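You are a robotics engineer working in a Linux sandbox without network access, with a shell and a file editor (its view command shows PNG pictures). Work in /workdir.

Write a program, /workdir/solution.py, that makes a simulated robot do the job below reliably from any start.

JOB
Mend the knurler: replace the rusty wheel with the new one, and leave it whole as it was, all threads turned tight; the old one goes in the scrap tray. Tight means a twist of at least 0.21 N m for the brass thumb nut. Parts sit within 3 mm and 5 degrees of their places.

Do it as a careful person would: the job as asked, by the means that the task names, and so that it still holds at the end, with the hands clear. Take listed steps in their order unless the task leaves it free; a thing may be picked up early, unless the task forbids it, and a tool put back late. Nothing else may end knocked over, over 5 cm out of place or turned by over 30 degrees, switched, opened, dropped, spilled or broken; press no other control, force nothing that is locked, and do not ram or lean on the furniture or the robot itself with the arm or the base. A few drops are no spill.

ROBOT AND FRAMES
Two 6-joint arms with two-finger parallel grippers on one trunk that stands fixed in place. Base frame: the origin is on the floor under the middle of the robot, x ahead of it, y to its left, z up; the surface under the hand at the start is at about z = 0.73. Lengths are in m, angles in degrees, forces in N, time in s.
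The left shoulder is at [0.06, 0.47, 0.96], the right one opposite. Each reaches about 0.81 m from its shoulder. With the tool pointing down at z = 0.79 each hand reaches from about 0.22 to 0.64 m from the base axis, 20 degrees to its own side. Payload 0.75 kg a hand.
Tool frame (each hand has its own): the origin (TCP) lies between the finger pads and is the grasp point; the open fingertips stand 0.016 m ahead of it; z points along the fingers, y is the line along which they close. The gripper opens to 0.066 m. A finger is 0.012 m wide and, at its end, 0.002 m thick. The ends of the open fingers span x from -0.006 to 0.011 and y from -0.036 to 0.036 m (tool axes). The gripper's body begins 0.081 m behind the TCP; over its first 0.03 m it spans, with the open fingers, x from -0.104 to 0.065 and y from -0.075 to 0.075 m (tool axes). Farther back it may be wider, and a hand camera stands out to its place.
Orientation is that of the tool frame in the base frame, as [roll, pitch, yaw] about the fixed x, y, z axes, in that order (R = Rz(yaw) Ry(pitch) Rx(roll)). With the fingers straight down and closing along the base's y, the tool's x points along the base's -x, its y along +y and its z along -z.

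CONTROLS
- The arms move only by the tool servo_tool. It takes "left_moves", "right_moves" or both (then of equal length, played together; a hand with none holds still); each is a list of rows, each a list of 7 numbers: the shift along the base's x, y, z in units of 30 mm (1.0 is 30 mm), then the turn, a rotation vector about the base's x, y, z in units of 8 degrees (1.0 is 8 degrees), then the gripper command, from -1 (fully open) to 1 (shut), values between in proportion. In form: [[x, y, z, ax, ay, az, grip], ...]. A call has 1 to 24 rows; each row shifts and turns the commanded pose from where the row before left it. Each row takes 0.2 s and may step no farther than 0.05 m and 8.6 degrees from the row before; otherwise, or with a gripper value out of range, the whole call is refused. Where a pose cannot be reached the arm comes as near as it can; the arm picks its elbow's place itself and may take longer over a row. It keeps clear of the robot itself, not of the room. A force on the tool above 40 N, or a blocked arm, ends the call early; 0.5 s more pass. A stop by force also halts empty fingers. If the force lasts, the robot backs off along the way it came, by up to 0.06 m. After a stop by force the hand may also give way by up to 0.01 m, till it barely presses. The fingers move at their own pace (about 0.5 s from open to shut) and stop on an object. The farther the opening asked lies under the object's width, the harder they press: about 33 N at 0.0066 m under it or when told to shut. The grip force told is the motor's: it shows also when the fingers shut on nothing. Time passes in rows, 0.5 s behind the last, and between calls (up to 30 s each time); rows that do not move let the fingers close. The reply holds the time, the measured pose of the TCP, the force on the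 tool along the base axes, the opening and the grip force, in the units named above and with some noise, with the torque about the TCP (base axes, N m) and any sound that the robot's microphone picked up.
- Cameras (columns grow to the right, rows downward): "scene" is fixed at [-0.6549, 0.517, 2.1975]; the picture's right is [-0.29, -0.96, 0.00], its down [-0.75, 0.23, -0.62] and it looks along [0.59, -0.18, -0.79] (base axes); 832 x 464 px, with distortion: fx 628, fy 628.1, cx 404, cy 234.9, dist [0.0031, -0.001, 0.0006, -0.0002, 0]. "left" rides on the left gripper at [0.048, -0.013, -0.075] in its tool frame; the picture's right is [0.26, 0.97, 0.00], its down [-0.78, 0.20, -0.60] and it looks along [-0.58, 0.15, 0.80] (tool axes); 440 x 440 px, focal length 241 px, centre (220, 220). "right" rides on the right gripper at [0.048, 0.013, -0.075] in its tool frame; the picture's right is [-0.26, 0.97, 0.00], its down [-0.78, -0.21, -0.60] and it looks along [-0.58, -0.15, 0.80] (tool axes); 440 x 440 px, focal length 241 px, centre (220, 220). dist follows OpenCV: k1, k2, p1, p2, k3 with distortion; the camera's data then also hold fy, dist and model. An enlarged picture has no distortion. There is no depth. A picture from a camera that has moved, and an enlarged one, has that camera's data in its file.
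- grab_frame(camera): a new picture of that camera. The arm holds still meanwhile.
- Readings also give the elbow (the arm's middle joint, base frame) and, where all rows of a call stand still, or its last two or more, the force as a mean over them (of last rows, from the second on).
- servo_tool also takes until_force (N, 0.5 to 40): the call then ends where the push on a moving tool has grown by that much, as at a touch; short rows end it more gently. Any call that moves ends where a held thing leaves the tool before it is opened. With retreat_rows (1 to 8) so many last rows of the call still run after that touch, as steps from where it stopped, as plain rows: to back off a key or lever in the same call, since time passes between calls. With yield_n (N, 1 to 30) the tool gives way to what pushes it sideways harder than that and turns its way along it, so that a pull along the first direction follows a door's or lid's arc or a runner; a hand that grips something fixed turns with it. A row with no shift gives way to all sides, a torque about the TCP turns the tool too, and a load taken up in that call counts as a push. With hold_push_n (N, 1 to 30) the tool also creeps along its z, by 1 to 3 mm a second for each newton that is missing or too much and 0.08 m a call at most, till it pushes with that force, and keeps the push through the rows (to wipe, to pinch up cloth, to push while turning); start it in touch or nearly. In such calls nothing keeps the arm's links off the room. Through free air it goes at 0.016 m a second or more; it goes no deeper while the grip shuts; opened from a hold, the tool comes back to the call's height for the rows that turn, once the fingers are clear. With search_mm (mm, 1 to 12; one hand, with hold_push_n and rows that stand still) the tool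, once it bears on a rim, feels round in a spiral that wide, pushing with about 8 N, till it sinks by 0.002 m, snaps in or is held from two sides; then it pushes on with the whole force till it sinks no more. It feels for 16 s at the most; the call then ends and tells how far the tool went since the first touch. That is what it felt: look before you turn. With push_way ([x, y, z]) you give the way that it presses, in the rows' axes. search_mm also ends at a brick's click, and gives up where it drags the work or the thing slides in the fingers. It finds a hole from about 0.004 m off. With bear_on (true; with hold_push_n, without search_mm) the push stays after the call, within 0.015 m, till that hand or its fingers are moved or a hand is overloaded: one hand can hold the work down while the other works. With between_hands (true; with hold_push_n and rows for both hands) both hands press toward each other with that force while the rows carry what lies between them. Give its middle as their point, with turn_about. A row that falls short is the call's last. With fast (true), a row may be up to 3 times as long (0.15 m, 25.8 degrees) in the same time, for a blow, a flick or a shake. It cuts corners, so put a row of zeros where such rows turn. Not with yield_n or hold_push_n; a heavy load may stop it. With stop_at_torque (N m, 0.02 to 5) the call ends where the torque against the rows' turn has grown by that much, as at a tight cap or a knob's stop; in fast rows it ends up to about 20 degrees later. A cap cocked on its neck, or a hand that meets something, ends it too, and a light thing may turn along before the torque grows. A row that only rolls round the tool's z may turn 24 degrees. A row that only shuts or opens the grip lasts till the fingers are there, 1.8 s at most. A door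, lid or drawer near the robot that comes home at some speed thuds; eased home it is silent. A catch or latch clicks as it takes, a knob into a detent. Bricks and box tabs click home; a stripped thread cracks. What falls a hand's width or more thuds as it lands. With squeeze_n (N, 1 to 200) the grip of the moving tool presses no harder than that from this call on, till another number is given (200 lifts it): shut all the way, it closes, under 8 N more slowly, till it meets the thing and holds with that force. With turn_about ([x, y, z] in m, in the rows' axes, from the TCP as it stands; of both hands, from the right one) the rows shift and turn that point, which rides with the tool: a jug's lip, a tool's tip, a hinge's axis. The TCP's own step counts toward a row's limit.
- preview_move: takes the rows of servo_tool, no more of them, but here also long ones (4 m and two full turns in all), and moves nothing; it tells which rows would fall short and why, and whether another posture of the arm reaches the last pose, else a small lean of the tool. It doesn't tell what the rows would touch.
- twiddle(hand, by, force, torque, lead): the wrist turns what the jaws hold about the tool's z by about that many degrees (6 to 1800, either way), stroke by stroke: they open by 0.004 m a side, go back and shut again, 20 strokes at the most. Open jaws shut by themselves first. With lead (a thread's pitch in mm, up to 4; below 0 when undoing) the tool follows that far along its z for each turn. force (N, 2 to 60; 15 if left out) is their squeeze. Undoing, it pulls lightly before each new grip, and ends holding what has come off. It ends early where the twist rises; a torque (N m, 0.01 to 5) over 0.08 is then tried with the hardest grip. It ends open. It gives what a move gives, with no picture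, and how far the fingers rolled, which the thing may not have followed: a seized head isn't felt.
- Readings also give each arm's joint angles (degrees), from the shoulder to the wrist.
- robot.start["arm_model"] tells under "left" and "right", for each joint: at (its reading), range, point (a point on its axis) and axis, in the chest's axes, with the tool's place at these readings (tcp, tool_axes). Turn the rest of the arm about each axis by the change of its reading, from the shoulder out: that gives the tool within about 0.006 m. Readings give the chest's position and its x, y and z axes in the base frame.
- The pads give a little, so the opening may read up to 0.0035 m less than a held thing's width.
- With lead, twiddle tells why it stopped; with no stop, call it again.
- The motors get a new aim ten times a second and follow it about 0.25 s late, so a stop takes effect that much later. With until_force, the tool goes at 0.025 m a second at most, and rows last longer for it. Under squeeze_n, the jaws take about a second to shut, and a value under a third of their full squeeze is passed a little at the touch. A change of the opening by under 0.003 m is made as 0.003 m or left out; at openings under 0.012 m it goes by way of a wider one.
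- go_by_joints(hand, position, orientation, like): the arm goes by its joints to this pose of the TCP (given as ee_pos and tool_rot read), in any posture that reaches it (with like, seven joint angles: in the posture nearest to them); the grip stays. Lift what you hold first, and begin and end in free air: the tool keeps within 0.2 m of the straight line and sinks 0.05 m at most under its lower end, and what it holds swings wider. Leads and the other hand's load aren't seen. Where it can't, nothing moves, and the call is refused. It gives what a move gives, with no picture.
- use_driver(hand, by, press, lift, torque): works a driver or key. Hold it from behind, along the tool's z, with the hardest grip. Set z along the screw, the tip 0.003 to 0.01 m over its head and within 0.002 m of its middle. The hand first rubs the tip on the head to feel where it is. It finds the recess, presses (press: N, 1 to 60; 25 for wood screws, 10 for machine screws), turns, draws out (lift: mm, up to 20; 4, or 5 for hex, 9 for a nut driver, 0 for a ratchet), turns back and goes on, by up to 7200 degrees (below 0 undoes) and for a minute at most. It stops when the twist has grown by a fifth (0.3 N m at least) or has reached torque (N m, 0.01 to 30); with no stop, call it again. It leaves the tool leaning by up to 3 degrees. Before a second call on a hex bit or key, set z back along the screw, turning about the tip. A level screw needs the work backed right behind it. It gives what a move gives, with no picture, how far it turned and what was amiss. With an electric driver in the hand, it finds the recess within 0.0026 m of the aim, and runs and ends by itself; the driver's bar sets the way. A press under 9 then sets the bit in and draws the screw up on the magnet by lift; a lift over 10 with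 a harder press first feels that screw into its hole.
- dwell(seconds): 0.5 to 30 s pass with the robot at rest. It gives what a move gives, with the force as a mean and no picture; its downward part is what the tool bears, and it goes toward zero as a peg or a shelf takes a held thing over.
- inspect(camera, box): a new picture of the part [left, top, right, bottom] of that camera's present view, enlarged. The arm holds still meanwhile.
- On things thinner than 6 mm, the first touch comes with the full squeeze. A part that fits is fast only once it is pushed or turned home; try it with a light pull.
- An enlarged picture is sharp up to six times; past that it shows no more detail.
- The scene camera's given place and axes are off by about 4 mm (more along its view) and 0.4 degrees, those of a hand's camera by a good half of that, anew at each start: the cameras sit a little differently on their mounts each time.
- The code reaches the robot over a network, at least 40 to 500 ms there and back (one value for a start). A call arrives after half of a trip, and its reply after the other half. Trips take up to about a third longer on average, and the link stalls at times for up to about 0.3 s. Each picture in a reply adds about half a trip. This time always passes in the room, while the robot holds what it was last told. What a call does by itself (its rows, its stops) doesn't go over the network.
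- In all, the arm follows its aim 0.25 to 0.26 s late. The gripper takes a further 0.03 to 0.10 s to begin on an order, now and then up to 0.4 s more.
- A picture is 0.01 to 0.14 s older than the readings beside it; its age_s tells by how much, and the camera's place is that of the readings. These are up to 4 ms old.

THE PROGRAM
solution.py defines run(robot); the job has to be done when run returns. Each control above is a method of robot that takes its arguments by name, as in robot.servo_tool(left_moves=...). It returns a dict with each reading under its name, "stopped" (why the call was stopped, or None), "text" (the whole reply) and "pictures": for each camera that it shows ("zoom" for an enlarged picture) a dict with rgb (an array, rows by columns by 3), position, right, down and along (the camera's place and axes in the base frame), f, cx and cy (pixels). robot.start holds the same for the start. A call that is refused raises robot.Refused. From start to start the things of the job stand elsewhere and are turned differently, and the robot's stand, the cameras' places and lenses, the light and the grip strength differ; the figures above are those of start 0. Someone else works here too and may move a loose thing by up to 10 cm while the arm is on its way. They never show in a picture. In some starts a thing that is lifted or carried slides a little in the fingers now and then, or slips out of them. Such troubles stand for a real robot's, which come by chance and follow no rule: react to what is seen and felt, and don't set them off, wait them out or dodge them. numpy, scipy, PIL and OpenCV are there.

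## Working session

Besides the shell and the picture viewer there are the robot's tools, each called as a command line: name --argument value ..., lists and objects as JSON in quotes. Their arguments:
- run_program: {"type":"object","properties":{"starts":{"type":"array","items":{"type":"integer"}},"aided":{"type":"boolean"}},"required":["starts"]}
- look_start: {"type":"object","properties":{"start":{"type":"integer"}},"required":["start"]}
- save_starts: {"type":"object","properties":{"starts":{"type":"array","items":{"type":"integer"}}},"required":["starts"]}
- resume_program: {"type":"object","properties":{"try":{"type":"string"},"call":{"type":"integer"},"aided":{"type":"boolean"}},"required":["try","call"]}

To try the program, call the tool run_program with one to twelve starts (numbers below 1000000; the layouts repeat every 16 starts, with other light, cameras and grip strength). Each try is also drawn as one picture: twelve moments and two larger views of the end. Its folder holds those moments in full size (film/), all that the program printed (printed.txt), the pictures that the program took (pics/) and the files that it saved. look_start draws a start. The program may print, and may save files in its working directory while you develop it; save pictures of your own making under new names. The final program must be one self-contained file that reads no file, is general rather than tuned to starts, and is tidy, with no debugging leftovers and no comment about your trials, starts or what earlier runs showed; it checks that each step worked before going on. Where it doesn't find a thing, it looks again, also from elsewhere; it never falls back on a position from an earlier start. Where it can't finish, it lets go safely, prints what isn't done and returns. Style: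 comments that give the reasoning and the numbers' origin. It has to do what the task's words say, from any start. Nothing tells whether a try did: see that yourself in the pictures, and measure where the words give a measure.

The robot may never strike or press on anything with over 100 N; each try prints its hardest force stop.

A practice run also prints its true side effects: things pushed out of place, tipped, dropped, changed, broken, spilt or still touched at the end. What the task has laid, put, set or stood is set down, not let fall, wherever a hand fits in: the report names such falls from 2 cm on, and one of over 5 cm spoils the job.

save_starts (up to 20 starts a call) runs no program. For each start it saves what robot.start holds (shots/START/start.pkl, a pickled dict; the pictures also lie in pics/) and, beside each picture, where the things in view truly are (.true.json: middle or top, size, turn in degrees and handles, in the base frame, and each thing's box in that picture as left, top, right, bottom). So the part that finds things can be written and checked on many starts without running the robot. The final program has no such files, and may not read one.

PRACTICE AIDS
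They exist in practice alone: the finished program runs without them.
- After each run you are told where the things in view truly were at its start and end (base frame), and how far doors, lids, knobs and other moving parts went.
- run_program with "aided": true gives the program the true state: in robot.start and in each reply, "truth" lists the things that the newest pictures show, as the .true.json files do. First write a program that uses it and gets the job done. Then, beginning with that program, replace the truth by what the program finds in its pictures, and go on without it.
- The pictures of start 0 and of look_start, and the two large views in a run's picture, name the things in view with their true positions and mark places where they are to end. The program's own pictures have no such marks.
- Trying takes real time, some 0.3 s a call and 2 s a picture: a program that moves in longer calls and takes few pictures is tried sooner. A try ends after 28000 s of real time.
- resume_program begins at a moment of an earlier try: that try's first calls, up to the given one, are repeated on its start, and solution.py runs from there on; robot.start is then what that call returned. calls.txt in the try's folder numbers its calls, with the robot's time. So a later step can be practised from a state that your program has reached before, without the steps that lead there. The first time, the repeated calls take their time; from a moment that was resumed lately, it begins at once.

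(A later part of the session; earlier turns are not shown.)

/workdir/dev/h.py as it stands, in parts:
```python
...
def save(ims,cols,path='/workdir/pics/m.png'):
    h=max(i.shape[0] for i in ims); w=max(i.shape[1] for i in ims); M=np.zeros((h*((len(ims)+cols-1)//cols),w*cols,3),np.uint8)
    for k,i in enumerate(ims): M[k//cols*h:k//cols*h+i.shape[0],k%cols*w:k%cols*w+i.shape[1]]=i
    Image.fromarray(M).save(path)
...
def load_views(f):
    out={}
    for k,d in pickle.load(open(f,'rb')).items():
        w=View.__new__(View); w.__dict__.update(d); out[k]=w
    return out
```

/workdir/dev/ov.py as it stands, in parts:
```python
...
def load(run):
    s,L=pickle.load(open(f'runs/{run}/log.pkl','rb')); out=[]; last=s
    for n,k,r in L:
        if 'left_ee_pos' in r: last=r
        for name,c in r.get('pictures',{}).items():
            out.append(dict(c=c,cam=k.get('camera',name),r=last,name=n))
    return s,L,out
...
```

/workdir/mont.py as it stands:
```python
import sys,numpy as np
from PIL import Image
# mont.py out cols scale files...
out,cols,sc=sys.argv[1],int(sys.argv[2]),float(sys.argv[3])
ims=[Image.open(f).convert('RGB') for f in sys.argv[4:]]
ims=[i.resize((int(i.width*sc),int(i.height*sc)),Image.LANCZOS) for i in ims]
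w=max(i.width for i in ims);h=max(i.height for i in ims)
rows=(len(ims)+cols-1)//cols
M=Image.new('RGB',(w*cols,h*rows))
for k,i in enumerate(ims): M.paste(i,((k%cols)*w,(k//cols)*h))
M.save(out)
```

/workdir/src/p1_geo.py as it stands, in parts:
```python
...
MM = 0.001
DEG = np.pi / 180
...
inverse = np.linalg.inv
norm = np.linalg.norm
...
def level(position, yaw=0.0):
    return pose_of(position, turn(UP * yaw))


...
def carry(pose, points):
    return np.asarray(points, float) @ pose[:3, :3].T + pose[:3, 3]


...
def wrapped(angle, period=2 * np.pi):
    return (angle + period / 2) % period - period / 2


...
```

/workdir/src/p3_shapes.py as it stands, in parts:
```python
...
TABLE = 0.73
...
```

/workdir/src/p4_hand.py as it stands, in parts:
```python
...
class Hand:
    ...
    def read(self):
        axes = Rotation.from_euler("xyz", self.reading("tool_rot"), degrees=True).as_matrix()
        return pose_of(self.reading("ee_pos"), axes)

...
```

```bash
cd /workdir && cat src/p3_shapes.py src/p4_hand.py build.sh dev/logwrap.py dev/common.py dev/h.py
```

```text
# ---------------------------------------------------------------- the things

TABLE = 0.73
# The knurler's sizes were measured in enlarged pictures. Its frame has the origin on the table
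# under the axle, x along the bridge and z up; a part's frame lies in the middle of its underside.
BASE_HALF, BASE_TOP = np.array([95, 40]) * MM, 14 * MM
STUD_OFF, STUD_TOP = 58 * MM, 71 * MM
AXLE_TOP = 63 * MM
WHEEL_SEAT, BRIDGE_SEAT, NUT_SEAT = 28 * MM, 51 * MM, 61 * MM
FINGERTIP = 16 * MM
# The fingers' middle lies this far along the tool's x from the wrist's axis (seen by rolling the wrist).
PAD_OFF = 3.4 * MM


def box(half_x, half_y, bottom, top, x=0.0, y=0.0):
    return Solid(False, np.array([x, y, (bottom + top) / 2]), np.array([half_x, half_y, (top - bottom) / 2]))


def cylinder(radius, bottom, top, x=0.0, y=0.0):
    return box(radius, radius, bottom, top, x, y)._replace(round=True)


def sides_of(half):
    """A rectangle's four sides, as their two ends and the way out."""
    corners = np.array([[1, -1, 0], [1, 1, 0], [-1, 1, 0], [-1, -1, 0]]) * [*half, 0]
    for start, end in zip(corners, np.roll(corners, -1, 0)):
        yield start, end, unit(start + end)


class Nut:
    height, width = 16 * MM, 29 * MM
    solids = [cylinder(15 * MM, 0, height)]

    def __init__(self, sides=12):
        self.sides = sides

    def edges(self, eye):
        top = UP * self.height
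        return [ring_edge("bright", top, 13.8 * MM if self.sides else 13.97 * MM, sides=self.sides),
                ring_edge("dark", top, 4.95 * MM)]


class Bridge:
    height, width = 10 * MM, 32 * MM
    half = np.array([75, 16]) * MM
    solids = [box(*half, 0, height)]

    def edges(self, eye):
        edges, top = [], UP * self.height
        for start, end, out in sides_of(self.half):
            side_shows = (eye - start) @ out / eye[2]
            if side_shows < 0:
                edges.append(line_edge("yellow", start + top, end + top, out))
            elif side_shows > 0.1:
                edges.append(line_edge("yellow top", start + top, end + top, out))
                edges.append(line_edge("yellow", start, end, out, 0.5))
        return edges


class Knurler:
    """The fixed base, together with the parts that are known to sit on it."""

    def __init__(self, seated=()):
        self.seated = list(seated)
        self.solids = [cylinder(10 * MM, BASE_TOP, BRIDGE_SEAT, x) for x in (-STUD_OFF, STUD_OFF)]
        self.solids += [cylinder(4.5 * MM, 0, STUD_TOP, x) for x in (-STUD_OFF, STUD_OFF)]
        self.solids += [cylinder(5 * MM, 0, AXLE_TOP), cylinder(12 * MM, 0, WHEEL_SEAT)]
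        for shape, place in self.seated:
            self.solids += [solid._replace(middle=solid.middle + place) for solid in shape.solids]

    def edges(self, eye):
        edges = [ring_edge("any", UP * AXLE_TOP, 3.58 * MM)]
        # The base's rim is rounded by 2 mm; where its dark side shows, the outline is not used.
        for start, end, out in sides_of(BASE_HALF - 2 * MM):
            start, end = start + UP * (BASE_TOP - 2 * MM), end + UP * (BASE_TOP - 2 * MM)
            if (eye - start) @ out < 0:
                graze = unit(np.cross(end - start, eye - start))
                graze *= 2 * MM * np.sign(graze @ out)
                edges.append(line_edge("green", start + graze, end + graze, out, 0.3, 2.5 * MM))
        for x in (-83, 83):
            for y in (-28, 28):
                edges.append(ring_edge("washer", np.array([x, y, 15.3]) * MM, 6.36 * MM))
        for shape, place in self.seated:
            edges += [edge._replace(points=edge.points + place) for edge in shape.edges(eye - place)]
        return edges


class Fingers:
    """The fingers in the tool's frame, measured in enlarged pictures at several openings."""
    solids = []

    def __init__(self, width):
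        self.width = width

    def both(self, points):
        points = np.array(points) * MM + [PAD_OFF, self.width / 2, 0]
        return [points * [1, side, 1] for side in (-1, 1)]

    def edges(self, eye):
        ends = self.both([[3.9, 0, 16], [-3.9, 0, 16], [-5.3, 0.15, 14.5], [-12.7, 2.2, -6],
                          [5.1, 3.3, 14.5], [9.8, 11.1, -6]])
        outs = np.array([[0, -1, 0], [-1, -1, 0], [1, 1, 0]])
        return [line_edge("dark", *points[2 * k:2 * k + 2], outs[k] * [1, side, 1], step=0.6 * MM)
                for side, points in zip((-1, 1), ends) for k in range(3)]

    def hulls(self):
        """Convex pieces that hold the fingers: the tapered blades and the knuckles behind them."""
        return (self.both([[5.5, -0.5, 16.7], [-5.5, -0.5, 16.7], [5.5, 3.5, 16.7], [-5.5, 3.5, 16.7],
                           [21, -0.5, -46], [-28, -0.5, -46], [21, 29, -46], [-28, 29, -46]])
                + self.both([[x, y, z] for x in (-20, 20) for y in (0, 34) for z in (-42, -62)]))


# ---------------------------------------------------------------- one arm

class Arm:
    """Kinematics from the robot's arm model; the place of a seventh joint in it is empty."""

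    def __init__(self, start, side):
        model, chest = start["arm_model"][side], np.array(start["chest position"])
        self.used = norm(model["axis"], axis=1) > 0.5
        self.zero = np.radians(model["at"])[self.used]
        self.low, self.high = np.radians(model["range"])[self.used].T
        self.axes = unit(np.array(model["axis"])[self.used])
        self.points = np.array(model["point"])[self.used] + chest
        self.tool = pose_of(model["tcp"] + chest, square_up(np.transpose(model["tool_axes"])))
        self.shoulder = self.points[1]
        self.upper, self.fore = norm(self.points[2] - self.shoulder), norm(self.points[4] - self.points[2])
        self.hand = norm(self.tool[:3, 3] - self.points[4])

    def forward(self, joints):
        """The tool's pose, and how it changes with each joint."""
        pose, axes, points = np.eye(4), [], []
        for axis, point, twist in zip(self.axes, self.points, turn(self.axes * (joints - self.zero)[:, None])):
            axes.append(pose[:3, :3] @ axis)
            points.append(carry(pose, point))
            pose = pose @ pose_of(point - twist @ point, twist)
        pose = pose @ self.tool
        return pose, np.vstack([np.cross(axes, pose[:3, 3] - points).T, np.transpose(axes)])

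    def solve(self, goal, joints):
        for _ in range(60):
            pose, slopes = self.forward(joints)
            miss = gap(goal, pose)
            if norm(miss) < 2e-5:
                break
            step = np.linalg.solve(slopes.T @ slopes + 1e-5 * np.eye(6), slopes.T @ miss)
            joints = joints + step * min(1, 0.3 / abs(step).max())
            joints[:5] = np.clip(joints, self.low, self.high)[:5]
        joints = np.r_[joints[:5], wrapped(joints[5])]
        return np.clip(joints, self.low, self.high)

    def to_spare(self, pose):
        """How much farther the wrist could go from the shoulder at this tool pose."""
        return self.upper + self.fore - norm(pose[:3, 3] - self.hand * pose[:3, 2] - self.shoulder)


class Hand:
    """An arm with its gripper and camera. Poses given to it and told by it are true ones: the
    difference from the motors' readings is kept in self.error and measured on the knurler."""

    OPEN = 66 * MM
    # Half of each joint's dead band, measured by rocking the joints, and taken a little small.
    BAND = np.array([0.17, 0.65, 0.35, 0.08, 0.08, 0.2]) * DEG

    def __init__(self, link, side):
        self.link, self.side = link, side
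        self.arm = Arm(link.robot.start, side)
        self.mount = inverse(self.read) @ View(link.robot.start["pictures"][side]).pose
        self.camera = self.mount
        self.error = np.zeros(6)
        self.grip = -1.0
        self.forget_aim()

    def reading(self, name):
        return self.link.state[f"{self.side}_{name}"]

    @property
    def read(self):
        axes = Rotation.from_euler("xyz", self.reading("tool_rot"), degrees=True).as_matrix()
        return pose_of(self.reading("ee_pos"), axes)

    @property
    def pose(self):
        return nudged(self.read, self.error)

    @property
    def joints(self):
        return np.radians(self.reading("joint angles"))[self.arm.used]

    @property
    def width(self):
        return self.reading("width")

    def as_read(self, pose):
        return nudged(pose, -self.error)

    # -- moving

    def forget_aim(self):
        """After a stop or a routine of the robot's own, the commanded pose is near the measured one."""
        self.aim, self.slack = self.joints, np.zeros(6)

    def sync(self, goal):
        """Go by the joints: afterwards the commanded pose is known exactly."""
        joints = self.arm.solve(self.as_read(goal), self.joints)
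        pose = self.arm.forward(joints)[0]
        like = np.zeros(7)
        like[self.arm.used] = np.degrees(joints)
        self.link.call("go_by_joints", hand=self.side, position=pose[:3, 3].tolist(), like=like.tolist(),
                       orientation=Rotation.from_matrix(pose[:3, :3]).as_euler("xyz", degrees=True).tolist())
        self.aim, self.slack = joints, np.zeros(6)

    def play(self, poses, **options):
        """Command these poses (as read) one row each; tells why it was stopped, if it was."""
        last, rows = self.arm.forward(self.aim)[0], []
        for pose in poses:
            rows.append([*map(float, gap(pose, last) / np.repeat([30 * MM, 8 * DEG], 3)), self.grip])
            last = pose
        for first in range(0, len(rows), 24):
            reply = self.link.call("servo_tool", **{f"{self.side}_moves": rows[first:first + 24]}, **options)
            if reply["stopped"]:
                return reply["stopped"]
        return None

    def drive(self, change, pace=25 * MM, plain=False, **options):
        """Change the joints by this much, with the tool on a straight line. A joint only follows
        once its command has crossed the dead band, so that part is added."""
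        before = self.joints
        moving = (abs(change) > 0.02 * DEG) & (not plain)
        slack = np.where(moving, np.sign(change) * self.BAND, self.slack)
        aim = np.clip(self.aim + change + slack - self.slack, self.arm.low + DEG, self.arm.high - DEG)
        first, last = self.arm.forward(self.aim)[0], self.arm.forward(aim)[0]
        way = last[:3, 3] - first[:3, 3]
        angle = max(norm(gap(last, first)[3:]), abs(aim - self.aim)[5] - abs(aim - self.aim)[0])
        count = int(np.ceil(max(norm(way) / pace, angle / (6 * DEG), 1)))
        while True:
            shares = np.arange(1, count + 1) / count
            poses = [pose_of(first[:3, 3] + share * way,
                             self.arm.forward(self.aim + share * (aim - self.aim))[0][:3, :3])
                     for share in shares]
            if max(norm(gap(b, a)[3:]) for a, b in zip([first] + poses, poses)) < 8 * DEG:
                break
            count += 2
        stopped = self.play(poses, **options)
        if stopped:
            self.forget_aim()
            return stopped
        moved = self.joints - before
        slack = np.clip(self.slack + aim - self.aim - moved, -self.BAND, self.BAND)
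        self.aim, self.slack = aim, np.where(abs(moved) > 0.25 * DEG, np.sign(moved) * self.BAND, slack)
        return None

    def go(self, goal, **options):
        """One move to the goal, good to a few millimetres."""
        joints = self.joints
        return self.drive(self.arm.solve(self.as_read(goal), joints) - joints, **options)

    def trim(self, goal, tolerance, point=(0, 0, 0)):
        """One small step that brings a point of the tool to its place at the goal. Shoulder and
        elbow stick the most, so they rest where the wrist can make up for them."""
        pose = self.pose
        slopes = self.arm.forward(self.joints)[1]
        slopes[:3] += np.cross(slopes[3:].T, pose[:3, :3] @ point).T
        miss = gap(goal @ pose_of(point), pose @ pose_of(point)) / tolerance
        slopes /= tolerance[:, None]
        choices = []
        for resting in ([], [1], [2], [1, 2], [0, 1, 2]):
            free = slopes * [k not in resting for k in range(6)]
            change = np.linalg.solve(free.T @ free + np.eye(6) / (4 * DEG) ** 2, free.T @ miss)
            lost = abs(np.sign(change) * self.BAND - self.slack) * (abs(change) > 0.02 * DEG)
            # About a fifth of the dead band that a joint has to cross ends up as error.
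            doubt = norm(free * (0.2 * lost + 0.02 * DEG))
            choices.append((norm(free @ change - miss) ** 2 + doubt ** 2, len(choices), change))
        return self.drive(min(choices)[2], pace=8 * MM)

    def off(self, goal, point=(0, 0, 0)):
        return gap(goal @ pose_of(point), self.pose @ pose_of(point))

    def settle(self, goal, tolerance, point=(0, 0, 0), steps=8):
        """Trim until the tool is within tolerance of the goal; tells whether it is."""
        for _ in range(steps):
            if (abs(self.off(goal, point)) < tolerance).all() or self.trim(goal, tolerance, point):
                break
        return (abs(self.off(goal, point)) < tolerance).all()

    def set_width(self, width, **options):
        self.grip = float(np.clip(1 - 2 * width / self.OPEN, -1, 1))
        self.play([self.arm.forward(self.aim)[0]], **options)

    # -- seeing

    def look(self, points=None):
        """A picture, enlarged to the part that holds these points if any are given."""
        if points is None:
            picture = self.link.call("grab_frame", camera=self.side)["pictures"][self.side]
        else:
            whole = View(self.link.robot.start["pictures"][self.side]).placed(self.pose @ self.camera)
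            picture = self.link.enlarge(self.side, whole, points)
        view = View(picture)
        view.read = view.pose @ inverse(self.mount)
        for hull in Fingers(self.width).hulls():
            outline = cv2.convexHull(view.placed(self.camera).pixels(hull).astype(np.int32))
            cv2.fillConvexPoly(view.covered, outline, 1)
        return self.corrected(view)

    def corrected(self, view):
        return view.placed(nudged(view.read, self.error) @ self.camera)

    def calibrate(self):
        """The camera sits a little off its given place: find where, from the fingertips."""
        fingers = Fingers(self.width)
        views = [self.look(carry(self.pose, tip + np.array([[-13, -13, 0], [13, 13, 0]]) * MM)).placed(self.camera)
                 for tip in fingers.both([0, 3, 10])]
        for view in views:
            view.covered[:] = 0
        start = np.mean([slide(view, fingers, np.eye(4), 7 * MM) for view in views], 0)
        found = fit(views, fingers, np.eye(4), spread(3, 3, 0.15, 0.15), start, reach=3 * MM)
        if found.share > 0.6:
            self.camera = inverse(found.pose) @ self.camera
        return found


class Link:
    """The robot, with its latest readings."""

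    def __init__(self, robot):
        self.robot, self.state = robot, robot.start

    def call(self, control, **arguments):
        reply = getattr(self.robot, control)(**arguments)
        if "left_ee_pos" in reply:
            self.state = reply
        return reply

    def enlarge(self, camera, whole, points):
        """An enlarged picture round the points; whole is the camera's full view."""
        pixels = np.clip(whole.pixels(points), 0, whole.size)
        low, high = pixels.min(0), pixels.max(0)
        size = whole.size * np.clip(((high - low) / whole.size).max(), 1 / 6, 1)
        corner = np.clip((low + high - size) / 2, 0, whole.size - size)
        edges = [int(value) for value in (*corner, *(corner + size))]
        return self.call("inspect", camera=camera, box=edges)["pictures"]["zoom"]

#!/bin/bash
# build.sh main.py : core + given main + logging
cd /workdir; cat src/p[1-4]_*.py "$@" dev/logwrap.py > solution.py; python3 -c "import solution"


# ---- development logging
import pickle as _pickle, traceback as _tb, time as _time
class _Rec:
    def __init__(s,robot): s._r=robot; s.start=robot.start; s.Refused=robot.Refused; s.log=[]
    def __getattr__(s,n):
        def f(**k):
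            try: r=getattr(s._r,n)(**k)
            except s.Refused as e:
                s.log.append((n,k,{'refused':str(e)})); raise
            s.log.append((n,k,{**r,'pictures':{a:{x:y for x,y in b.items() if x!='rgb'} for a,b in r.get('pictures',{}).items()}})); return r
        return f
_NOTES=[]; _REC=[None]
def note(*a):
    with np.printoptions(precision=2,suppress=True,linewidth=200):
        _NOTES.append('[%d] '%len(_REC[0].log)+' '.join(('%.4g'%x if isinstance(x,float) else str(x)) for x in a))
_run=run
def run(robot):
    t0=_time.time()
    rec=_REC[0]=_Rec(robot)
    try: _run(rec)
    except Exception:
        note(_tb.format_exc()); print(_tb.format_exc()[-600:])
    finally:
        note('real %.0f s'%(_time.time()-t0))
        if type(robot).__name__!='Replay':
            _pickle.dump((rec.start,rec.log),open('log.pkl','wb')); open('notes.txt','w').write('\n'.join(_NOTES)+'\n')
def mmdeg(v): return np.r_[v[:3]/MM,v[3:]/DEG]
def fix(hand,K,shape,sigma,coarse=0,zoom=True):
    pts=carry(K,[[x,y,z] for x in(-.1,.1) for y in(-.045,.045) for z in(0,.08)])
    v=hand.look(pts if zoom else None); tcp=hand.pose[:3,3]
    st=slide(v,shape,K,coarse) if coarse else None
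    f=fit([v],shape,K,sigma,st,tcp,reach=7*MM if coarse else 3*MM)
    true=K@inverse(f.pose)@nudged(v.read,hand.error)
    if f.share>.4: hand.error=gap(true,v.read)
    note('fix',hand.side,f.share,f.count,'err',mmdeg(hand.error),'sig',mmdeg(f.sigma))
    return f
def truth(link,name): return [(t['centre'],t['yaw']) for t in link.state['truth'] if name in t['name'] and 'centre' in t]
def around(p,r,z0=0,z1=0): return np.array(p)+[[x,y,z] for x in(-r,r) for y in(-r,r) for z in(z0,z1)]
def tag(h,name,pts=None):
    v=h.look(pts); note('PIC',name,h.side,'%d'%len(_REC[0].log),h.width,list(np.round(h.error,5)),[(t['name'],t['centre'],t['yaw']) for t in h.link.state['truth'] if 'centre' in t and any(k in t['name'] for k in('wheel','nut','bridge'))]); return v
def hop(h,goal,z):
    p=h.pose
    if p[2,3]<z-.005: h.go(raised(p,z-p[2,3]))
    h.go(raised(goal,max(0,z-goal[2,3]))); h.go(raised(goal,.008)); h.go(goal)
import pickle,sys,json,glob,re,numpy as np,cv2
sys.path.insert(0,'/workdir')
from PIL import Image
from replay import Replay
exec(''.join(open(f).read() for f in sorted(glob.glob('/workdir/src/p*.py'))))
np.set_printoptions(precision=2,suppress=True,linewidth=220)
def mmdeg(v): return np.r_[v[:3]/MM,v[3:]/DEG]
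def pic(R,c):
    p=dict(list(R.log[c-1][2]['pictures'].values())[0]); p['rgb']=np.array(Image.open(p['file']).convert('RGB')); return p
def overlay(view,items,sc=2):
    im=cv2.resize(view.rgb.clip(0,255).astype(np.uint8),None,fx=sc,fy=sc,interpolation=cv2.INTER_CUBIC)
    for shape,pose in items:
        for e,p,px,n in visible_edges(view,shape,pose,()):
            for q in px: cv2.circle(im,tuple(int(v) for v in q*sc),1,(255,0,255),-1)
    return im
def save(ims,cols,path='/workdir/pics/m.png'):
    h=max(i.shape[0] for i in ims); w=max(i.shape[1] for i in ims); M=np.zeros((h*((len(ims)+cols-1)//cols),w*cols,3),np.uint8)
    for k,i in enumerate(ims): M[k//cols*h:k//cols*h+i.shape[0],k%cols*w:k%cols*w+i.shape[1]]=i
    Image.fromarray(M).save(path)
def views_of(run):
    """replay the run's own program, return {call: view} with hand pose/width attached"""
    import replay
    m=replay.module(f'/workdir/runs/{run}/solution.py'); out={}; old=m.Hand.look
    def look(self,*a,**k):
        v=old(self,*a,**k); w=View.__new__(View); w.__dict__.update(v.__dict__); w.tool=self.pose; w.width=self.width; w.side=self.side; w.truth=self.link.state.get('truth'); out[len(m._REC[0].log)]=w; return v
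    m.Hand.look=look; m.run(Replay(run)); return out
def flat(view,pose,r,n=500):
    a=np.linspace(-r,r,n); X,Y=np.meshgrid(a,-a); return view.colours(view.pixels(carry(pose,np.stack([X,Y,0*X],-1)))).clip(0,255).astype(np.uint8)
def radial(view,pose,rs,a0=0,a1=360):
    A,Rr=np.meshgrid(np.radians(np.linspace(a0,a1,180)),rs); return tone(view.colours(view.pixels(carry(pose,np.stack([Rr*np.cos(A),Rr*np.sin(A),0*A],-1)))))
def load_views(f):
    out={}
    for k,d in pickle.load(open(f,'rb')).items():
        w=View.__new__(View); w.__dict__.update(d); out[k]=w
    return out
```

```bash
cd /workdir && cat dev/e4.py dev/e5.py replay.py t12.py t13.py pk.py; rm -f fit0.pkl; ls runs; python3 -c "
import json;print(json.dumps(json.load(open('shots/9/pics/000_scene.true.json')) if 0 else 0))" ; ls shots/9 shots/9/pics; cat shots/9/pics/*scene.true.json | head -c 3000
```

```text
def run(robot):
    link=Link(robot); H={s:Hand(link,s) for s in('left','right')}
    Tr={t['name']:t for t in robot.start['truth'] if 'centre' in t}
    c=Tr['yellow bridge']; K=level([*c['centre'][:2],TABLE],c['yaw']*DEG)
    home={'left':pointing([.27,.4,1.0],0),'right':pointing([.27,-.4,1.0],0)}
    for s in H: H[s].sync(home[s])
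    nutpl={'left':np.array([-STUD_OFF,0,NUT_SEAT]),'right':np.array([STUD_OFF,0,NUT_SEAT])}
    seated={'b':(Bridge(),UP*BRIDGE_SEAT),**{s:(Nut(0),nutpl[s]) for s in H}}
    kn=lambda: Knurler(seated.values())
    tol=spread(.6,1.5,.8,3)
    for s in('left','right'):
        h=H[s]; sg=1 if s=='right' else -1
        h.go(pointing(carry(K,[.03*sg,0,.19]),0))
        f=h.calibrate(); note('cal',f.share,f.count,mmdeg(gap(f.pose,np.eye(4))))
        fix(h,K,kn(),spread(8,6,4,3),.035,False); fix(h,K,kn(),spread(3,3,1,1))
        n=carry(K,nutpl[s]); y0=sg*50*DEG-90*DEG
        def at(z,yaw=y0): return pointing(n+UP*(z+FINGERTIP+.003),yaw)
        h.set_width(.046)
        h.go(at(.03)); fix(h,K,kn(),spread(2,2,.7,.7)); h.go(at(.008)); h.go(at(0))
        roll=np.array([0,0,0,0,0,-180*DEG])
        for i in range(10):
            g=at(i*.000625)
            if i==0 or (abs(h.off(g))>spread(1.5,2.5,1.5,5)).any(): h.settle(g,tol,steps=4)
            h.set_width(0,squeeze_n=25); w=h.width; o0=mmdeg(h.off(g))
            h.drive(roll,plain=True); o1=mmdeg(h.off(at(i*.000625,y0+np.pi))); tq=h.reading('torque')
            h.set_width(.044)
            h.drive(-roll,plain=True); note(i,w,o0,o1,mmdeg(h.off(g)),tq)
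        g=at(.0065,sg*50*DEG); h.go(g); h.settle(g,tol,steps=4); tag(h,'nut free',around(n,.025,0,.025))
        h.set_width(0); seated.pop(s)
        for z in(.012,.02,.035):
            h.go(at(z,sg*50*DEG)); note('lift',z,mmdeg(h.off(at(z,sg*50*DEG))),h.width,h.reading('wrist_force'))
        tag(h,'nut held'); tag(h,'nut held zoom',around(h.pose[:3,3],.025,-.02,0))
        spot=carry(K,[.11*sg,-.07,0]) if s=='right' else carry(K,[-.14,.02,0])
        g=pointing(spot+UP*(FINGERTIP+.003),sg*50*DEG); hop(h,g,.85); h.go(raised(g,-.003)); note('put',mmdeg(h.off(g)),h.reading('wrist_force'))
        h.set_width(.046); h.go(raised(g,.04)); tag(h,'nut on table',around(spot,.03,0,.02)); h.go(raised(g,.11)); tag(h,'nut far')
        g=pointing(n+UP*.04,sg*50*DEG); hop(h,g,.86); tag(h,'stud',around(n,.02,0,.015))
        h.go(raised(g,.06)); 
        if s=='left': h.go(home[s])
    h=H['right']; yb=90*DEG
    def atb(z,y=0): return pointing(carry(K,[0,y,z+FINGERTIP]),yb)
    h.set_width(.05); h.go(atb(.12)); fix(h,K,kn(),spread(2,2,.7,.7)); tag(h,'bridge seated'); h.go(atb(.062)); h.go(atb(.0535)); note(h.settle(atb(.0535),spread(.7,1,.6,.6)),mmdeg(h.off(atb(.0535))))
    tag(h,'bridge before grip'); h.set_width(0); note(h.width); seated.pop('b')
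    for z in(.062,.072,.085):
        h.go(atb(z)); note('lift',z,mmdeg(h.off(atb(z))),h.width,h.reading('wrist_force'))
    tag(h,'bridge held'); tag(h,'bridge held zoom',around(h.pose[:3,3],.02,-.015,0))
    spot=carry(K,[0.01,-.09,0]); g=pointing(spot+UP*(FINGERTIP+.0025),yb); hop(h,g,.83); h.go(raised(g,-.003)); note('put',mmdeg(h.off(g)),h.reading('wrist_force'))
    h.set_width(.05); h.go(raised(g,.05)); tag(h,'bridge on table'); h.go(raised(g,.12)); tag(h,'bridge far')
    h.set_width(.066)
    for yaw,z in((90,.11),(45,.11),(0,.11)):
        h.go(pointing(carry(K,[0,0,z+FINGERTIP]),yaw*DEG)); fix(h,K,kn(),spread(2,2,.7,.7)); tag(h,'old wheel seated',around(K[:3,3],.035,.03,.065))
    def atw(z): return pointing(carry(K,[0,0,z+FINGERTIP]),0)
    h.go(atw(.06)); h.go(atw(.032)); note(h.settle(atw(.032),tol)); h.set_width(0); note(h.width)
    for z in(.045,.06,.075,.085):
        h.go(atw(z)); note('lift',z,mmdeg(h.off(atw(z))),h.width,h.reading('wrist_force'))
    tag(h,'old held'); tag(h,'old held zoom',around(h.pose[:3,3],.03,-.02,0))
    spot=carry(K,[0.03,.068,0]); 
    t=np.array(Tr['scrap tray']['centre']); t[2]=TABLE+.004
    g=pointing(t+UP*(FINGERTIP+.004),0); h.go(raised(g,.09)); tag(h,'over tray'); h.go(raised(g,.01)); h.go(raised(g,-.003)); h.set_width(.058); h.go(raised(g,.1)); tag(h,'in tray')
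    for yaw,z in((0,.13),(45,.1),(90,.1)):
        h.go(pointing(carry(K,[0,0,z+FINGERTIP]),yaw*DEG)); tag(h,'naked',around(K[:3,3],.09,0,.07))
        for x in(0,STUD_OFF): tag(h,'peg',around(carry(K,[x,0,0]),.015,.025 if x==0 else .045,.075))
    h.go(home['right']); link.call('grab_frame',camera='scene')
    h=H['left']; w=np.array(Tr['new wheel']['centre']); w[2]=TABLE
    for z in(.16,.08,.045):
        h.go(pointing(w+UP*(z+FINGERTIP),-30*DEG)); tag(h,'new wheel',around(w,.035,0,.022))
    g=pointing(w+UP*(.004+FINGERTIP),-30*DEG); h.set_width(.066); h.go(raised(g,.008)); h.go(g); h.set_width(0); note(h.width); h.go(raised(g,.09)); tag(h,'new held zoom',around(h.pose[:3,3],.03,-.02,0))
    h.go(pointing(carry(K,[0,0,.078+FINGERTIP]),-30*DEG)); tag(h,'new over axle')
def vantage(h,point,dist,yaw):
    for lean in np.arange(0,41,5)*DEG:
        p=pointing(point,yaw,lean)@pose_of([.27*(dist+.075)-.048,0,-dist])
        if h.arm.to_spare(p)>.02: break
    return p
def run(robot):
    link=Link(robot); H={s:Hand(link,s) for s in('left','right')}
    H['left'].sync(pointing([.26,.22,1.0],0,15*DEG)); H['right'].sync(pointing([.26,-.16,1.0],0,15*DEG))
    Tr={}
    for s in('left','right','scene'):
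        r=link.call('grab_frame',camera=s); Tr.update({t['name']:t for t in r['truth'] if 'centre' in t})
    c=Tr['yellow bridge']; K=level([*c['centre'][:2],TABLE],c['yaw']*DEG)
    s,o=('left','right') if K[1,3]>0 else ('right','left'); h=H[s]
    H[o].go(pointing([.27,.4 if o=='left' else -.4,1.0],0))
    h.go(vantage(h,K[:3,3],.19,0)); note(h.calibrate().share); h.look()
    h.go(vantage(h,K[:3,3],.29,0)); h.look()
    w=np.array(Tr['new wheel']['centre']); w[2]=TABLE
    d=w-h.arm.shoulder
    h.go(vantage(h,w,.15,np.arctan2(d[1],d[0]))); h.look()
from PIL import Image
import glob,os,sys,pickle,importlib.util,numpy as np
class End(Exception): pass
class Replay:
    replay=True
    class Refused(Exception): pass
    def __init__(s,run,upto=None):
        s.start,s.log=pickle.load(open(f'runs/{run}/log.pkl','rb')); s.i=0; s.upto=upto or len(s.log)
        files=sorted((f for f in glob.glob(f'runs/{run}/pics/*.png') if not os.path.basename(f).startswith('000_')),key=lambda f:int(os.path.basename(f).split('_')[0]))
        pics=[p for n,k,r in s.log for p in r.get('pictures',{}).values()]
        for p,f in zip(pics,files[-len(pics):] if len(files)>len(pics) else files): p['file']=f
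    def __getattr__(s,n):
        def f(**k):
            if s.i>=s.upto: raise End()
            m,kk,r=s.log[s.i]; s.i+=1
            if m!=n: raise End(f'call {s.i}: asked {n}, logged {m}')
            if 'refused' in r: raise s.Refused(r['refused'])
            return {**r,'pictures':{a:{**p,'rgb':np.array(Image.open(p['file']).convert('RGB'))} for a,p in r.get('pictures',{}).items()}}
        return f
def module(path):
    sp=importlib.util.spec_from_file_location('sol',path); m=importlib.util.module_from_spec(sp); sp.loader.exec_module(m); return m
if __name__=='__main__':
    run=sys.argv[1]; m=module(sys.argv[2] if len(sys.argv)>2 else f'runs/{run}/solution.py'); m.run(Replay(run)); print('\n'.join(m._NOTES))
exec(open('dev/h.py').read())
V=load_views('v012.pkl')
K=level([.377,-.015,TABLE],-90*DEG)
kn=Knurler([(Bridge(),UP*BRIDGE_SEAT),(Nut(0),np.array([-STUD_OFF,0,NUT_SEAT]))])
class S:
    solids=[]
    def edges(s,eye): return [ring_edge('bright',UP*0,3*MM)]
ims=[]
for cs in ((234,),(238,),(243,),(298,300),(302,303),(306,307),(254,)):
    vs=[V[c] for c in cs]; v=vs[-1]
    f=fit(vs,kn,K,spread(3,3,1,1),slide(vs[0],kn,K,.008),v.tool[:3,3]); 
    P=f.pose; out=[]
    for z in np.arange(64,73,.25):
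        t=radial(v,P@pose_of([STUD_OFF,0,z*MM]),np.array([2.6,3.4])*MM); out.append((float((t.blue[0]-t.blue[1]+t.light[0]-t.light[1]).mean()),z))
    print(cs,f.share,f.count,max(out))
    # side view: plane through the stud axis facing the camera
    e=carry(inverse(P),v.pose[:3,3])-[STUD_OFF,0,0]; n=unit(e*[1,1,0]); side=np.cross(UP,n)
    ims.append(flat(v,P@pose_of([STUD_OFF,0,.066],np.column_stack([side,UP,n])),.015,375))
save(ims,4)
exec(open('dev/h.py').read())
A={}
for s in (0,5,7,10,14,15):
    V=views_of(f'013_start{s}')
    for c in (10,12,14): A[s,c]=V[c].__dict__
pickle.dump(A,open('v013.pkl','wb'))
V=load_views('v013.pkl')
full=Knurler([(Bridge(),UP*BRIDGE_SEAT)]+[(Nut(0),np.array([x,0,NUT_SEAT])) for x in(-STUD_OFF,STUD_OFF)])
for s in (0,5,7,10,14,15):
    v=V[s,12]; T={t['name']:t for t in v.truth if 'centre' in t}; c=T['yellow bridge']; K=level([*c['centre'][:2],TABLE],c['yaw']*DEG)
    f=fit([v],full,K,spread(8,6,4,3),slide(v,full,K,.04),v.tool[:3,3],reach=7*MM); v=v.placed(K@inverse(f.pose)@v.pose)
    def tn(p):
        px=v.pixels(np.array(p)); px=px[v.shows(px)]
        return np.median(np.array(tone(v.colours(px[None])[0])),1) if len(px) else np.full(3,np.nan)
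    ring=lambda c,r: np.array(c)+[[r*np.cos(a),r*np.sin(a),0] for a in np.arange(0,6.28,.3)]
    w=tn(carry(K,[[x,y,0] for x in np.linspace(-.12,.12,13) for y in(-.06,-.08,-.1)]))
    L=T['leaflet']; Lp=level([*L['centre'][:2],TABLE],L['yaw']*DEG)
    print(s,'%.2f'%f.share,mmdeg(gap(f.pose,K)),'wood',w,'green',tn(carry(K,[[x,-.03,.014] for x in np.linspace(-.07,.07,9)]))-w,'yel',tn(carry(K,[[x,0,.061] for x in(-.03,-.02,.02,.03)]))-w,
      'nut',tn(carry(K,ring([.058,0,.077],.01)))-w,'\n    wheel',tn(ring(np.array(T['new wheel']['centre'])+UP*.011,.014))-w,'tray',tn(ring(T['scrap tray']['centre'],.03))-w,'paper',tn(carry(Lp,[[x,-.088,.008] for x in np.linspace(-.15,.15,20)]))-w)
import sys,os
from replay import Replay
# pk.py run out cols scale call...
R=Replay(sys.argv[1]); fs=[list(R.log[int(c)-1][2]['pictures'].values())[0]['file'] for c in sys.argv[5:]]
os.system(f'python3 mont.py {sys.argv[2]} {sys.argv[3]} {sys.argv[4]} '+' '.join(fs))
002_start9
003_start9
004_start4
004_start6
005_start2
005_start6
006_start10
006_start9
007_start9
008_start9
009_start9
010_start9
011_start9
012_start9
013_start0
013_start10
013_start14
013_start15
013_start5
013_start7
0
shots/9:
pics
start.pkl

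shots/9/pics:
000_left.json
000_left.png
000_left.true.json
000_right.json
000_right.png
000_right.true.json
000_scene.json
000_scene.png
000_scene.true.json
{"time_s": 0.0, "things": [{"name": "new wheel", "centre": [0.312, 0.103, 0.741], "size": [0.048, 0.048, 0.022], "yaw": -13.0, "tilt": 0, "foot_top_z": [0.73, 0.752], "box": [331, 252, 362, 279]}, {"name": "yellow bridge", "centre": [0.377, -0.015, 0.786], "size": [0.15, 0.032, 0.01], "yaw": -90.0, "tilt": 0, "foot_top_z": [0.781, 0.791], "box": [383, 250, 439, 318]}, {"name": "brass thumb nut", "centre": [0.377, 0.043, 0.799], "size": [0.03, 0.03, 0.016], "yaw": -90.0, "tilt": 0, "foot_top_z": [0.791, 0.807], "box": [387, 241, 406, 258]}, {"name": "brass thumb nut", "centre": [0.377, -0.073, 0.799], "size": [0.03, 0.03, 0.016], "yaw": -90.0, "tilt": 0, "foot_top_z": [0.791, 0.807], "box": [413, 287, 435, 307]}, {"name": "rusty wheel", "centre": [0.377, -0.015, 0.769], "size": [0.048, 0.048, 0.022], "yaw": -90.0, "tilt": 0, "foot_top_z": [0.758, 0.78], "box": [392, 278, 425, 304]}, {"name": "scrap tray", "top": [0.401, -0.185, 0.734], "size": [0.09, 0.11], "yaw": 65.0}, {"name": "black lids", "centre": [0.387, 0.29, 0.738], "size": [0.054, 0.054, 0.017], "yaw": -90.0, "tilt": 0, "foot_top_z": [0.73, 0.747], "box": [345, 189, 373, 212]}, {"name": "stirrers", "centre": [0.262, 0.29, 0.738], "size": [0.09, 0.023, 0.017], "yaw": -6.0, "tilt": 0, "foot_top_z": [0.73, 0.747], "box": [267, 203, 318, 223]}, {"name": "scrap tray", "centre": [0.401, -0.185, 0.745], "size": [0.1, 0.12, 0.03], "yaw": -115.0, "tilt": 0, "foot_top_z": [0.73, 0.76], "box": [422, 341, 520, 420]}, {"name": "sample box right side", "centre": [0.358, 0.38, 0.731], "moves": "turns", "axis": [-1.0, 0.0, 0.0], "pivot": [0.358, 0.404, 0.731], "now": 0.0,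 "shut_open": [90.0, 0.0], "box": [293, 171, 372, 196]}, {"name": "sample box right front ear", "centre": [0.256, 0.38, 0.731], "handles": [[0.233, 0.384, 0.731]], "moves": "turns", "axis": [0.0, 1.0, 0.0], "pivot": [0.285, 0.379, 0.731], "now": -0.0, "shut_open": [90.0, 0.0], "box": [264, 184, 298, 199]}, {"name": "leaflet", "centre": [0.624, 0.013, 0.863], "size": [0.42, 0.193, 0.265], "yaw": -90.0, "tilt": 0, "foot_top_z": [0.73, 0.995], "box": [442, 61, 707, 370]}, {"name": "sample box right back ear", "centre": [0.458, 0.38, 0.731], "handles": [[0.478, 0.384, 0.731]], "moves": "turns", "axis": [0.0, -1.0, 0.0], "pivot": [0.432, 0.379, 0.731], "now": 0.0, "shut_open": [90.0, 0.0], "box": [365, 167, 396, 182]}, {"name": "sample box right lid wing", "centre": [0.557, 0.39, 0.731], "handles": [[0.567, 0.377, 0.731]], "moves": "turns", "axis": [-1.0, 0.0, 0.0], "pivot": [0.554, 0.408, 0.731], "now": 0.0, "shut_open": [90.0, 0.0], "box": [391, 156, 449, 171]}]}
```

View /workdir/start0/pics/000_scene.png

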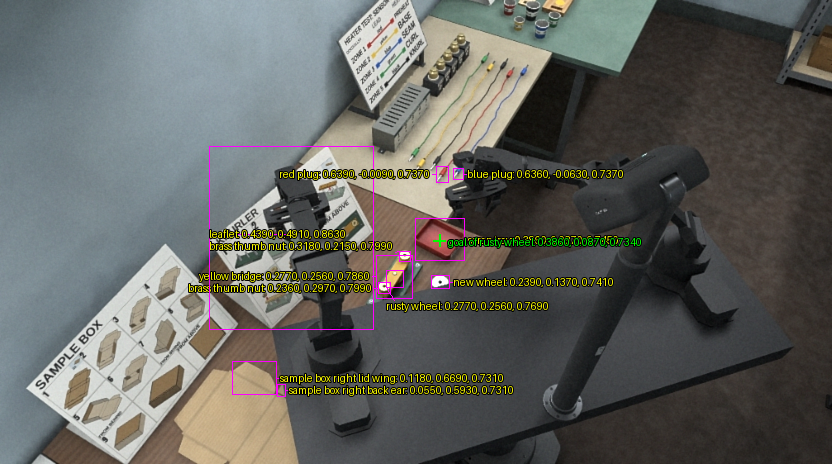

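```bash
cd /workdir && cat > t14.py <<'E'
exec(open('dev/h.py').read())
for s in range(16):
    T={}
    for c in('scene','left','right'):
        for t in json.load(open(f'shots/{s}/pics/000_{c}.true.json'))['things']:
            if 'centre' in t and 'moves' not in t: T[t['name']]=t
    b=T.get('yellow bridge') or T.get('rusty wheel')
    if not b: print(s,'no bridge',list(T)); continue
    K=level([*b['centre'][:2],TABLE],b['yaw']*DEG)
    f=lambda n: (np.round(carry(inverse(K),T[n]['centre'])[:2]/MM).astype(int).tolist(),int(wrapped((T[n]['yaw']-b['yaw'])*DEG,np.pi)/DEG)) if n in T else None
    oth=[(n,f(n)[0]) for n in T if not any(k in n for k in('wheel','nut','bridge','tray','leaflet')) and norm(f(n)[0])<330]
    print(s,b['centre'][:2],b['yaw'],'new',f('new wheel') and f('new wheel')[0],'tray',f('scrap tray'),'leaf',f('leaflet'),oth)
V=load_views('v013.pkl')
save([V[s,12].rgb.clip(0,255).astype(np.uint8) for s in (0,5,7,10,14,15)],3)
E
python3 t14.py
```

```text
0 [0.277, 0.256] -45.0 new [57, -111] tray ([197, -42], -5) leaf ([-52, 281], -10) []
1 [0.377, 0.035] -90.0 new [-59, -91] tray ([163, -18], -13) leaf ([-34, 295], 19) [('black lids', [-305, 10]), ('stirrers', [-305, -115])]
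2 [0.427, 0.035] -90.0 new [-164, -9] tray ([163, -79], -77) leaf None [('black lids', [-305, 10]), ('stirrers', [-305, -115])]
3 [0.377, -0.065] -90.0 new [-217, -20] tray ([176, 1], -13) leaf ([1, 251], 3) [('black lids', [-305, 10]), ('stirrers', [-305, -115])]
4 [0.377, -0.015] -90.0 new [-190, -10] tray ([176, -39], -29) leaf ([-15, 248], -4) [('black lids', [-305, 10]), ('stirrers', [-305, -115])]
5 [0.419, 0.115] -45.0 new [53, -104] tray ([194, -14], -9) leaf ([17, 279], -4) [('black lids', [-305, 9])]
6 [0.377, -0.015] -90.0 new [-129, -1] tray ([163, 11], 15) leaf ([4, 291], 3) [('stirrers', [-305, -115]), ('black lids', [-305, 10])]
7 [0.477, -0.115] -90.0 new [-53, -153] tray ([170, 5], 1) leaf ([-68, 229], 0) [('stirrers', [-305, -115]), ('black lids', [-305, 10])]
8 [0.377, 0.085] -90.0 new [-96, -110] tray ([182, -57], -19) leaf ([-37, 241], -10) [('stirrers', [-305, -115]), ('black lids', [-305, 10])]
9 [0.377, -0.015] -90.0 new [-118, -65] tray ([170, 24], -24) leaf ([-28, 247], 0) [('black lids', [-305, 10]), ('stirrers', [-305, -115])]
10 [0.477, 0.085] -90.0 new [49, -116] tray ([148, 38], 16) leaf None [('stirrers', [-305, -115]), ('black lids', [-305, 10])]
11 [0.377, -0.015] -90.0 new [-139, -38] tray ([156, 86], -20) leaf ([36, 307], -3) [('stirrers', [-305, -115]), ('black lids', [-305, 10])]
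12 [0.377, -0.015] -90.0 new [-161, 37] tray ([188, -40], -15) leaf None [('stirrers', [-305, -115]), ('black lids', [-305, 10])]
13 [0.427, -0.065] -90.0 new [-163, 26] tray ([146, 7], 1) leaf None [('stirrers', [-305, -115]), ('black lids', [-305, 10])]
14 [0.427, 0.035] -90.0 new [12, 73] tray ([170, 3], -9) leaf ([14, 230], -4) [('stirrers', [-305, -115]), ('black lids', [-305, 10])]
15 [0.427, 0.035] -90.0 new [-118, -82] tray ([166, -38], 9) leaf ([-109, 155], 0) [('stirrers', [-305, -115]), ('black lids', [-305, 10])]
```

View /workdir/pics/m.png

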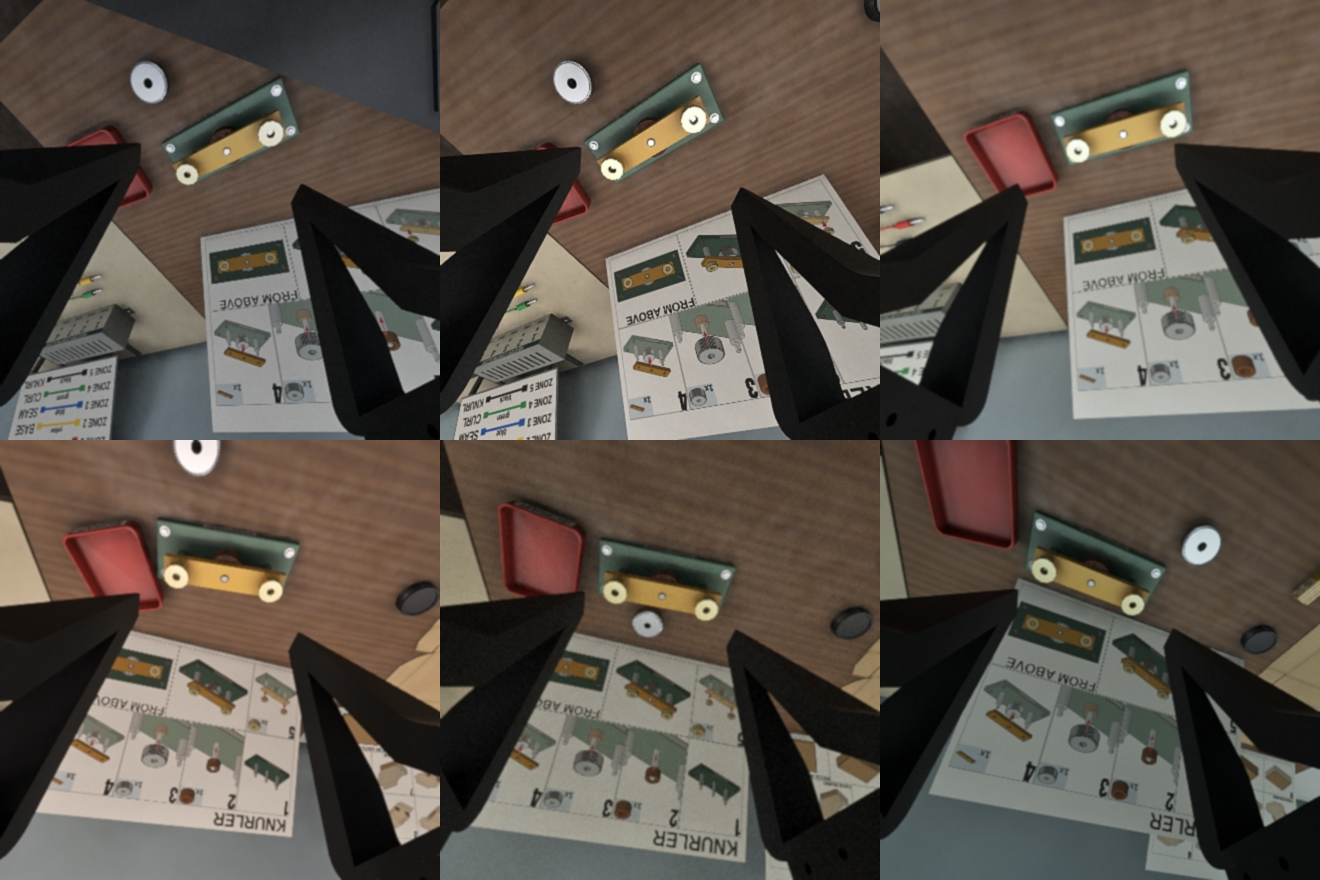

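```bash
cd /workdir && for r in 010_start9 011_start9 012_start9; do echo $r; grep -v PIC runs/$r/notes.txt | grep -E "fix|cal|lift|put|real" | cut -c1-170; done; python3 pk.py 012_start9 pics/m.png 4 0.8 223 224 238 243 254 322 324 316
```

```text
010_start9
[4] cal 1 153 [ 4.68 -0.11  1.34  0.02  0.05 -0.09] [0.05 0.06 0.14 0.13 0.14 0.09]
[5] fix right 0.6474 404 err [-4.4   4.29 -0.18  2.17  0.69 -0.69] sig [0.4  0.41 0.27 0.16 0.17 0.07]
[6] fix right 0.7051 440 err [-4.59  4.14  0.05  2.21  0.66 -0.69] sig [0.3  0.31 0.21 0.12 0.13 0.05]
[8] fix right 0.6884 402 err [-3.45  1.75  0.11  2.2   0.57 -0.67] sig [0.22 0.22 0.24 0.11 0.11 0.06]
[10] fix right 0.7007 426 err [-1.3   0.95  0.19  2.2   0.27 -0.63] sig [0.2  0.17 0.16 0.08 0.1  0.04]
[12] fix right 0.7807 381 err [ 1.05  2.37 -0.01  2.27  0.23 -0.7 ] sig [0.2  0.18 0.16 0.09 0.1  0.05]
[14] fix right 0.7016 355 err [-1.2   0.95  0.16  2.16  0.31 -0.71] sig [0.18 0.15 0.16 0.08 0.1  0.05]
[16] fix right 0.7524 395 err [-3.62  1.26 -0.08  2.2   0.56 -0.7 ] sig [0.24 0.23 0.22 0.11 0.12 0.06]
[18] fix right 0.75 450 err [-4.95  4.19 -0.41  2.18  0.69 -0.69] sig [0.26 0.28 0.19 0.12 0.14 0.05]
[20] fix right 0.6566 239 err [-4.74  6.58 -0.28  2.21  0.5  -0.69] sig [0.31 0.34 0.3  0.19 0.16 0.08]
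[22] fix right 0.8607 346 err [-2.62  8.09 -1.15  2.21  0.3  -0.69] sig [0.22 0.3  0.31 0.15 0.12 0.06]
[24] fix right 0.6892 255 err [-4.59  7.04  0.2   2.25  0.51 -0.74] sig [0.28 0.28 0.26 0.15 0.15 0.07]
[26] fix right 0.743 448 err [-4.96  4.22  0.08  2.15  0.69 -0.75] sig [0.27 0.29 0.2  0.13 0.14 0.05]
011_start9
[4] cal 1 144 [ 1.29 -0.1   1.34  0.02  0.05 -0.08] [0.05 0.06 0.14 0.13 0.14 0.09]
[5] fix right 0.6432 402 err [-0.92  4.18 -0.17  2.19  0.75 -0.69] sig [0.39 0.41 0.28 0.16 0.17 0.07]
[6] fix right 0.7024 439 err [-1.2   4.13 -0.05  2.2   0.66 -0.7 ] sig [0.3  0.31 0.21 0.12 0.13 0.05]
[9] fix right 0.8626 226 err [-2.38  4.75 -0.32  2.21  0.24 -1.06] sig [0.14 0.16 0.2  0.17 0.12 0.11]
012_start9
[5] cal 0.9933 149 [-3.15  0.65  3.25 -0.07  0.08  0.14]
[6] fix left 0.6433 404 err [1.9  1.29 0.91 0.85 0.12 1.84] sig [0.36 0.38 0.28 0.15 0.16 0.06]
[7] fix left 0.7054 443 err [1.69 1.14 1.01 0.88 0.01 1.85] sig [0.28 0.29 0.21 0.11 0.13 0.05]
[10] fix left 0.7015 289 err [ 0.19  1.32  0.87  0.52 -0.09  1.71] sig [0.15 0.19 0.29 0.18 0.13 0.11]
[106] lift 0.012 [ 0.21 -0.82  3.53  0.09 -0.18 -0.31] 0.0284 [-5.2, 5.1, 0.6]
[107] lift 0.02 [-2.69  2.48 -4.77  0.1   0.73  0.59] 0 [1.9, -3.9, -0.1]
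[108] lift 0.035 [ 1.61 -1.12  4.83 -0.72 -0.47  0.09] 0 [4.7, -5.9, -3.2]
[115] put [-0.89 -0.02  2.43 -0.09  0.19 -0.11] [-0.4, 1.4, 4.4]
[129] cal 1 144 [ 1.29 -0.1   1.34  0.02  0.05 -0.08]
[130] fix right 0.5832 347 err [-0.75  3.63 -0.49  2.35  0.87 -0.66] sig [0.43 0.46 0.37 0.17 0.19 0.08]
[131] fix right 0.6307 374 err [-1.13  3.7  -0.3   2.33  0.74 -0.67] sig [0.34 0.35 0.31 0.13 0.15 0.06]
[134] fix right 0.8104 312 err [-1.82  4.47 -0.02  2.22  0.43 -1.08] sig [0.16 0.18 0.2  0.17 0.15 0.09]
[220] lift 0.012 [ 0.72  0.93  3.02  0.33 -0.47  0.05] 0.0282 [-0.4, -1.2, -3.2]
[221] lift 0.02 [-1.28 -0.47 -0.78 -0.38  0.39 -0.02] 0.0282 [2.4, 2.2, -3.3]
[222] lift 0.035 [ 0.22  1.03  0.62  0.39 -0.26  0.15] 0.0282 [1.5, 1.4, -3.6]
[229] put [-2.28 -2.17 -1.08 -0.51  0.23  0.28] [-2.4, -2.5, 8.8]
[242] fix right 0.5537 237 err [-1.17  4.11 -0.36  2.26  0.32 -0.68] sig [0.22 0.28 0.3  0.13 0.15 0.05]
[256] lift 0.062 [-0.93  1.19  8.16  0.14 -0.2  -0.03] 0.0316 [10.9, 15.6, -8.5]
[257] lift 0.072 [-1.03  3.09 14.36  0.84 -0.4  -0.03] 0.032 [8.5, 9.4, -19.6]
[258] lift 0.085 [  1.07   0.79 -21.24  -0.66  -0.03   0.68] 0 [-3.0, -4.5, -0.5]
[264] put [ 1.37 -0.41  2.76  0.04 -0.41  0.18] [-3.9, -7.4, 3.9]
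[272] fix right 0.5913 136 err [-1.17  3.91  1.87  1.77  0.5  -0.87] sig [0.32 0.28 0.53 0.17 0.18 0.11]
[275] fix right 0.2969 57 err [-1.17  3.91  1.87  1.77  0.5  -0.87] sig [0.52 0.46 0.57 0.26 0.28 0.16]
[278] fix right 0.3842 78 err [-1.17  3.91  1.87  1.77  0.5  -0.87] sig [0.6  0.36 0.39 0.16 0.32 0.1 ]
[284] lift 0.045 [  4.77   0.59 -18.87   0.23  -0.58  -0.04] 0 [-18.1, -22.7, 25.3]
[285] lift 0.06 [ 5.17  1.09 -3.87  0.43 -0.68 -0.05] 0 [-2.8, -4.6, -0.3]
[286] lift 0.075 [ 1.87  0.19  4.53  0.33 -0.58 -0.04] 0 [-0.4, 1.3, -4.1]
[287] lift 0.085 [-1.43  0.09  1.03 -0.07  0.22 -0.12] 0 [-0.2, 1.5, -3.0]
```

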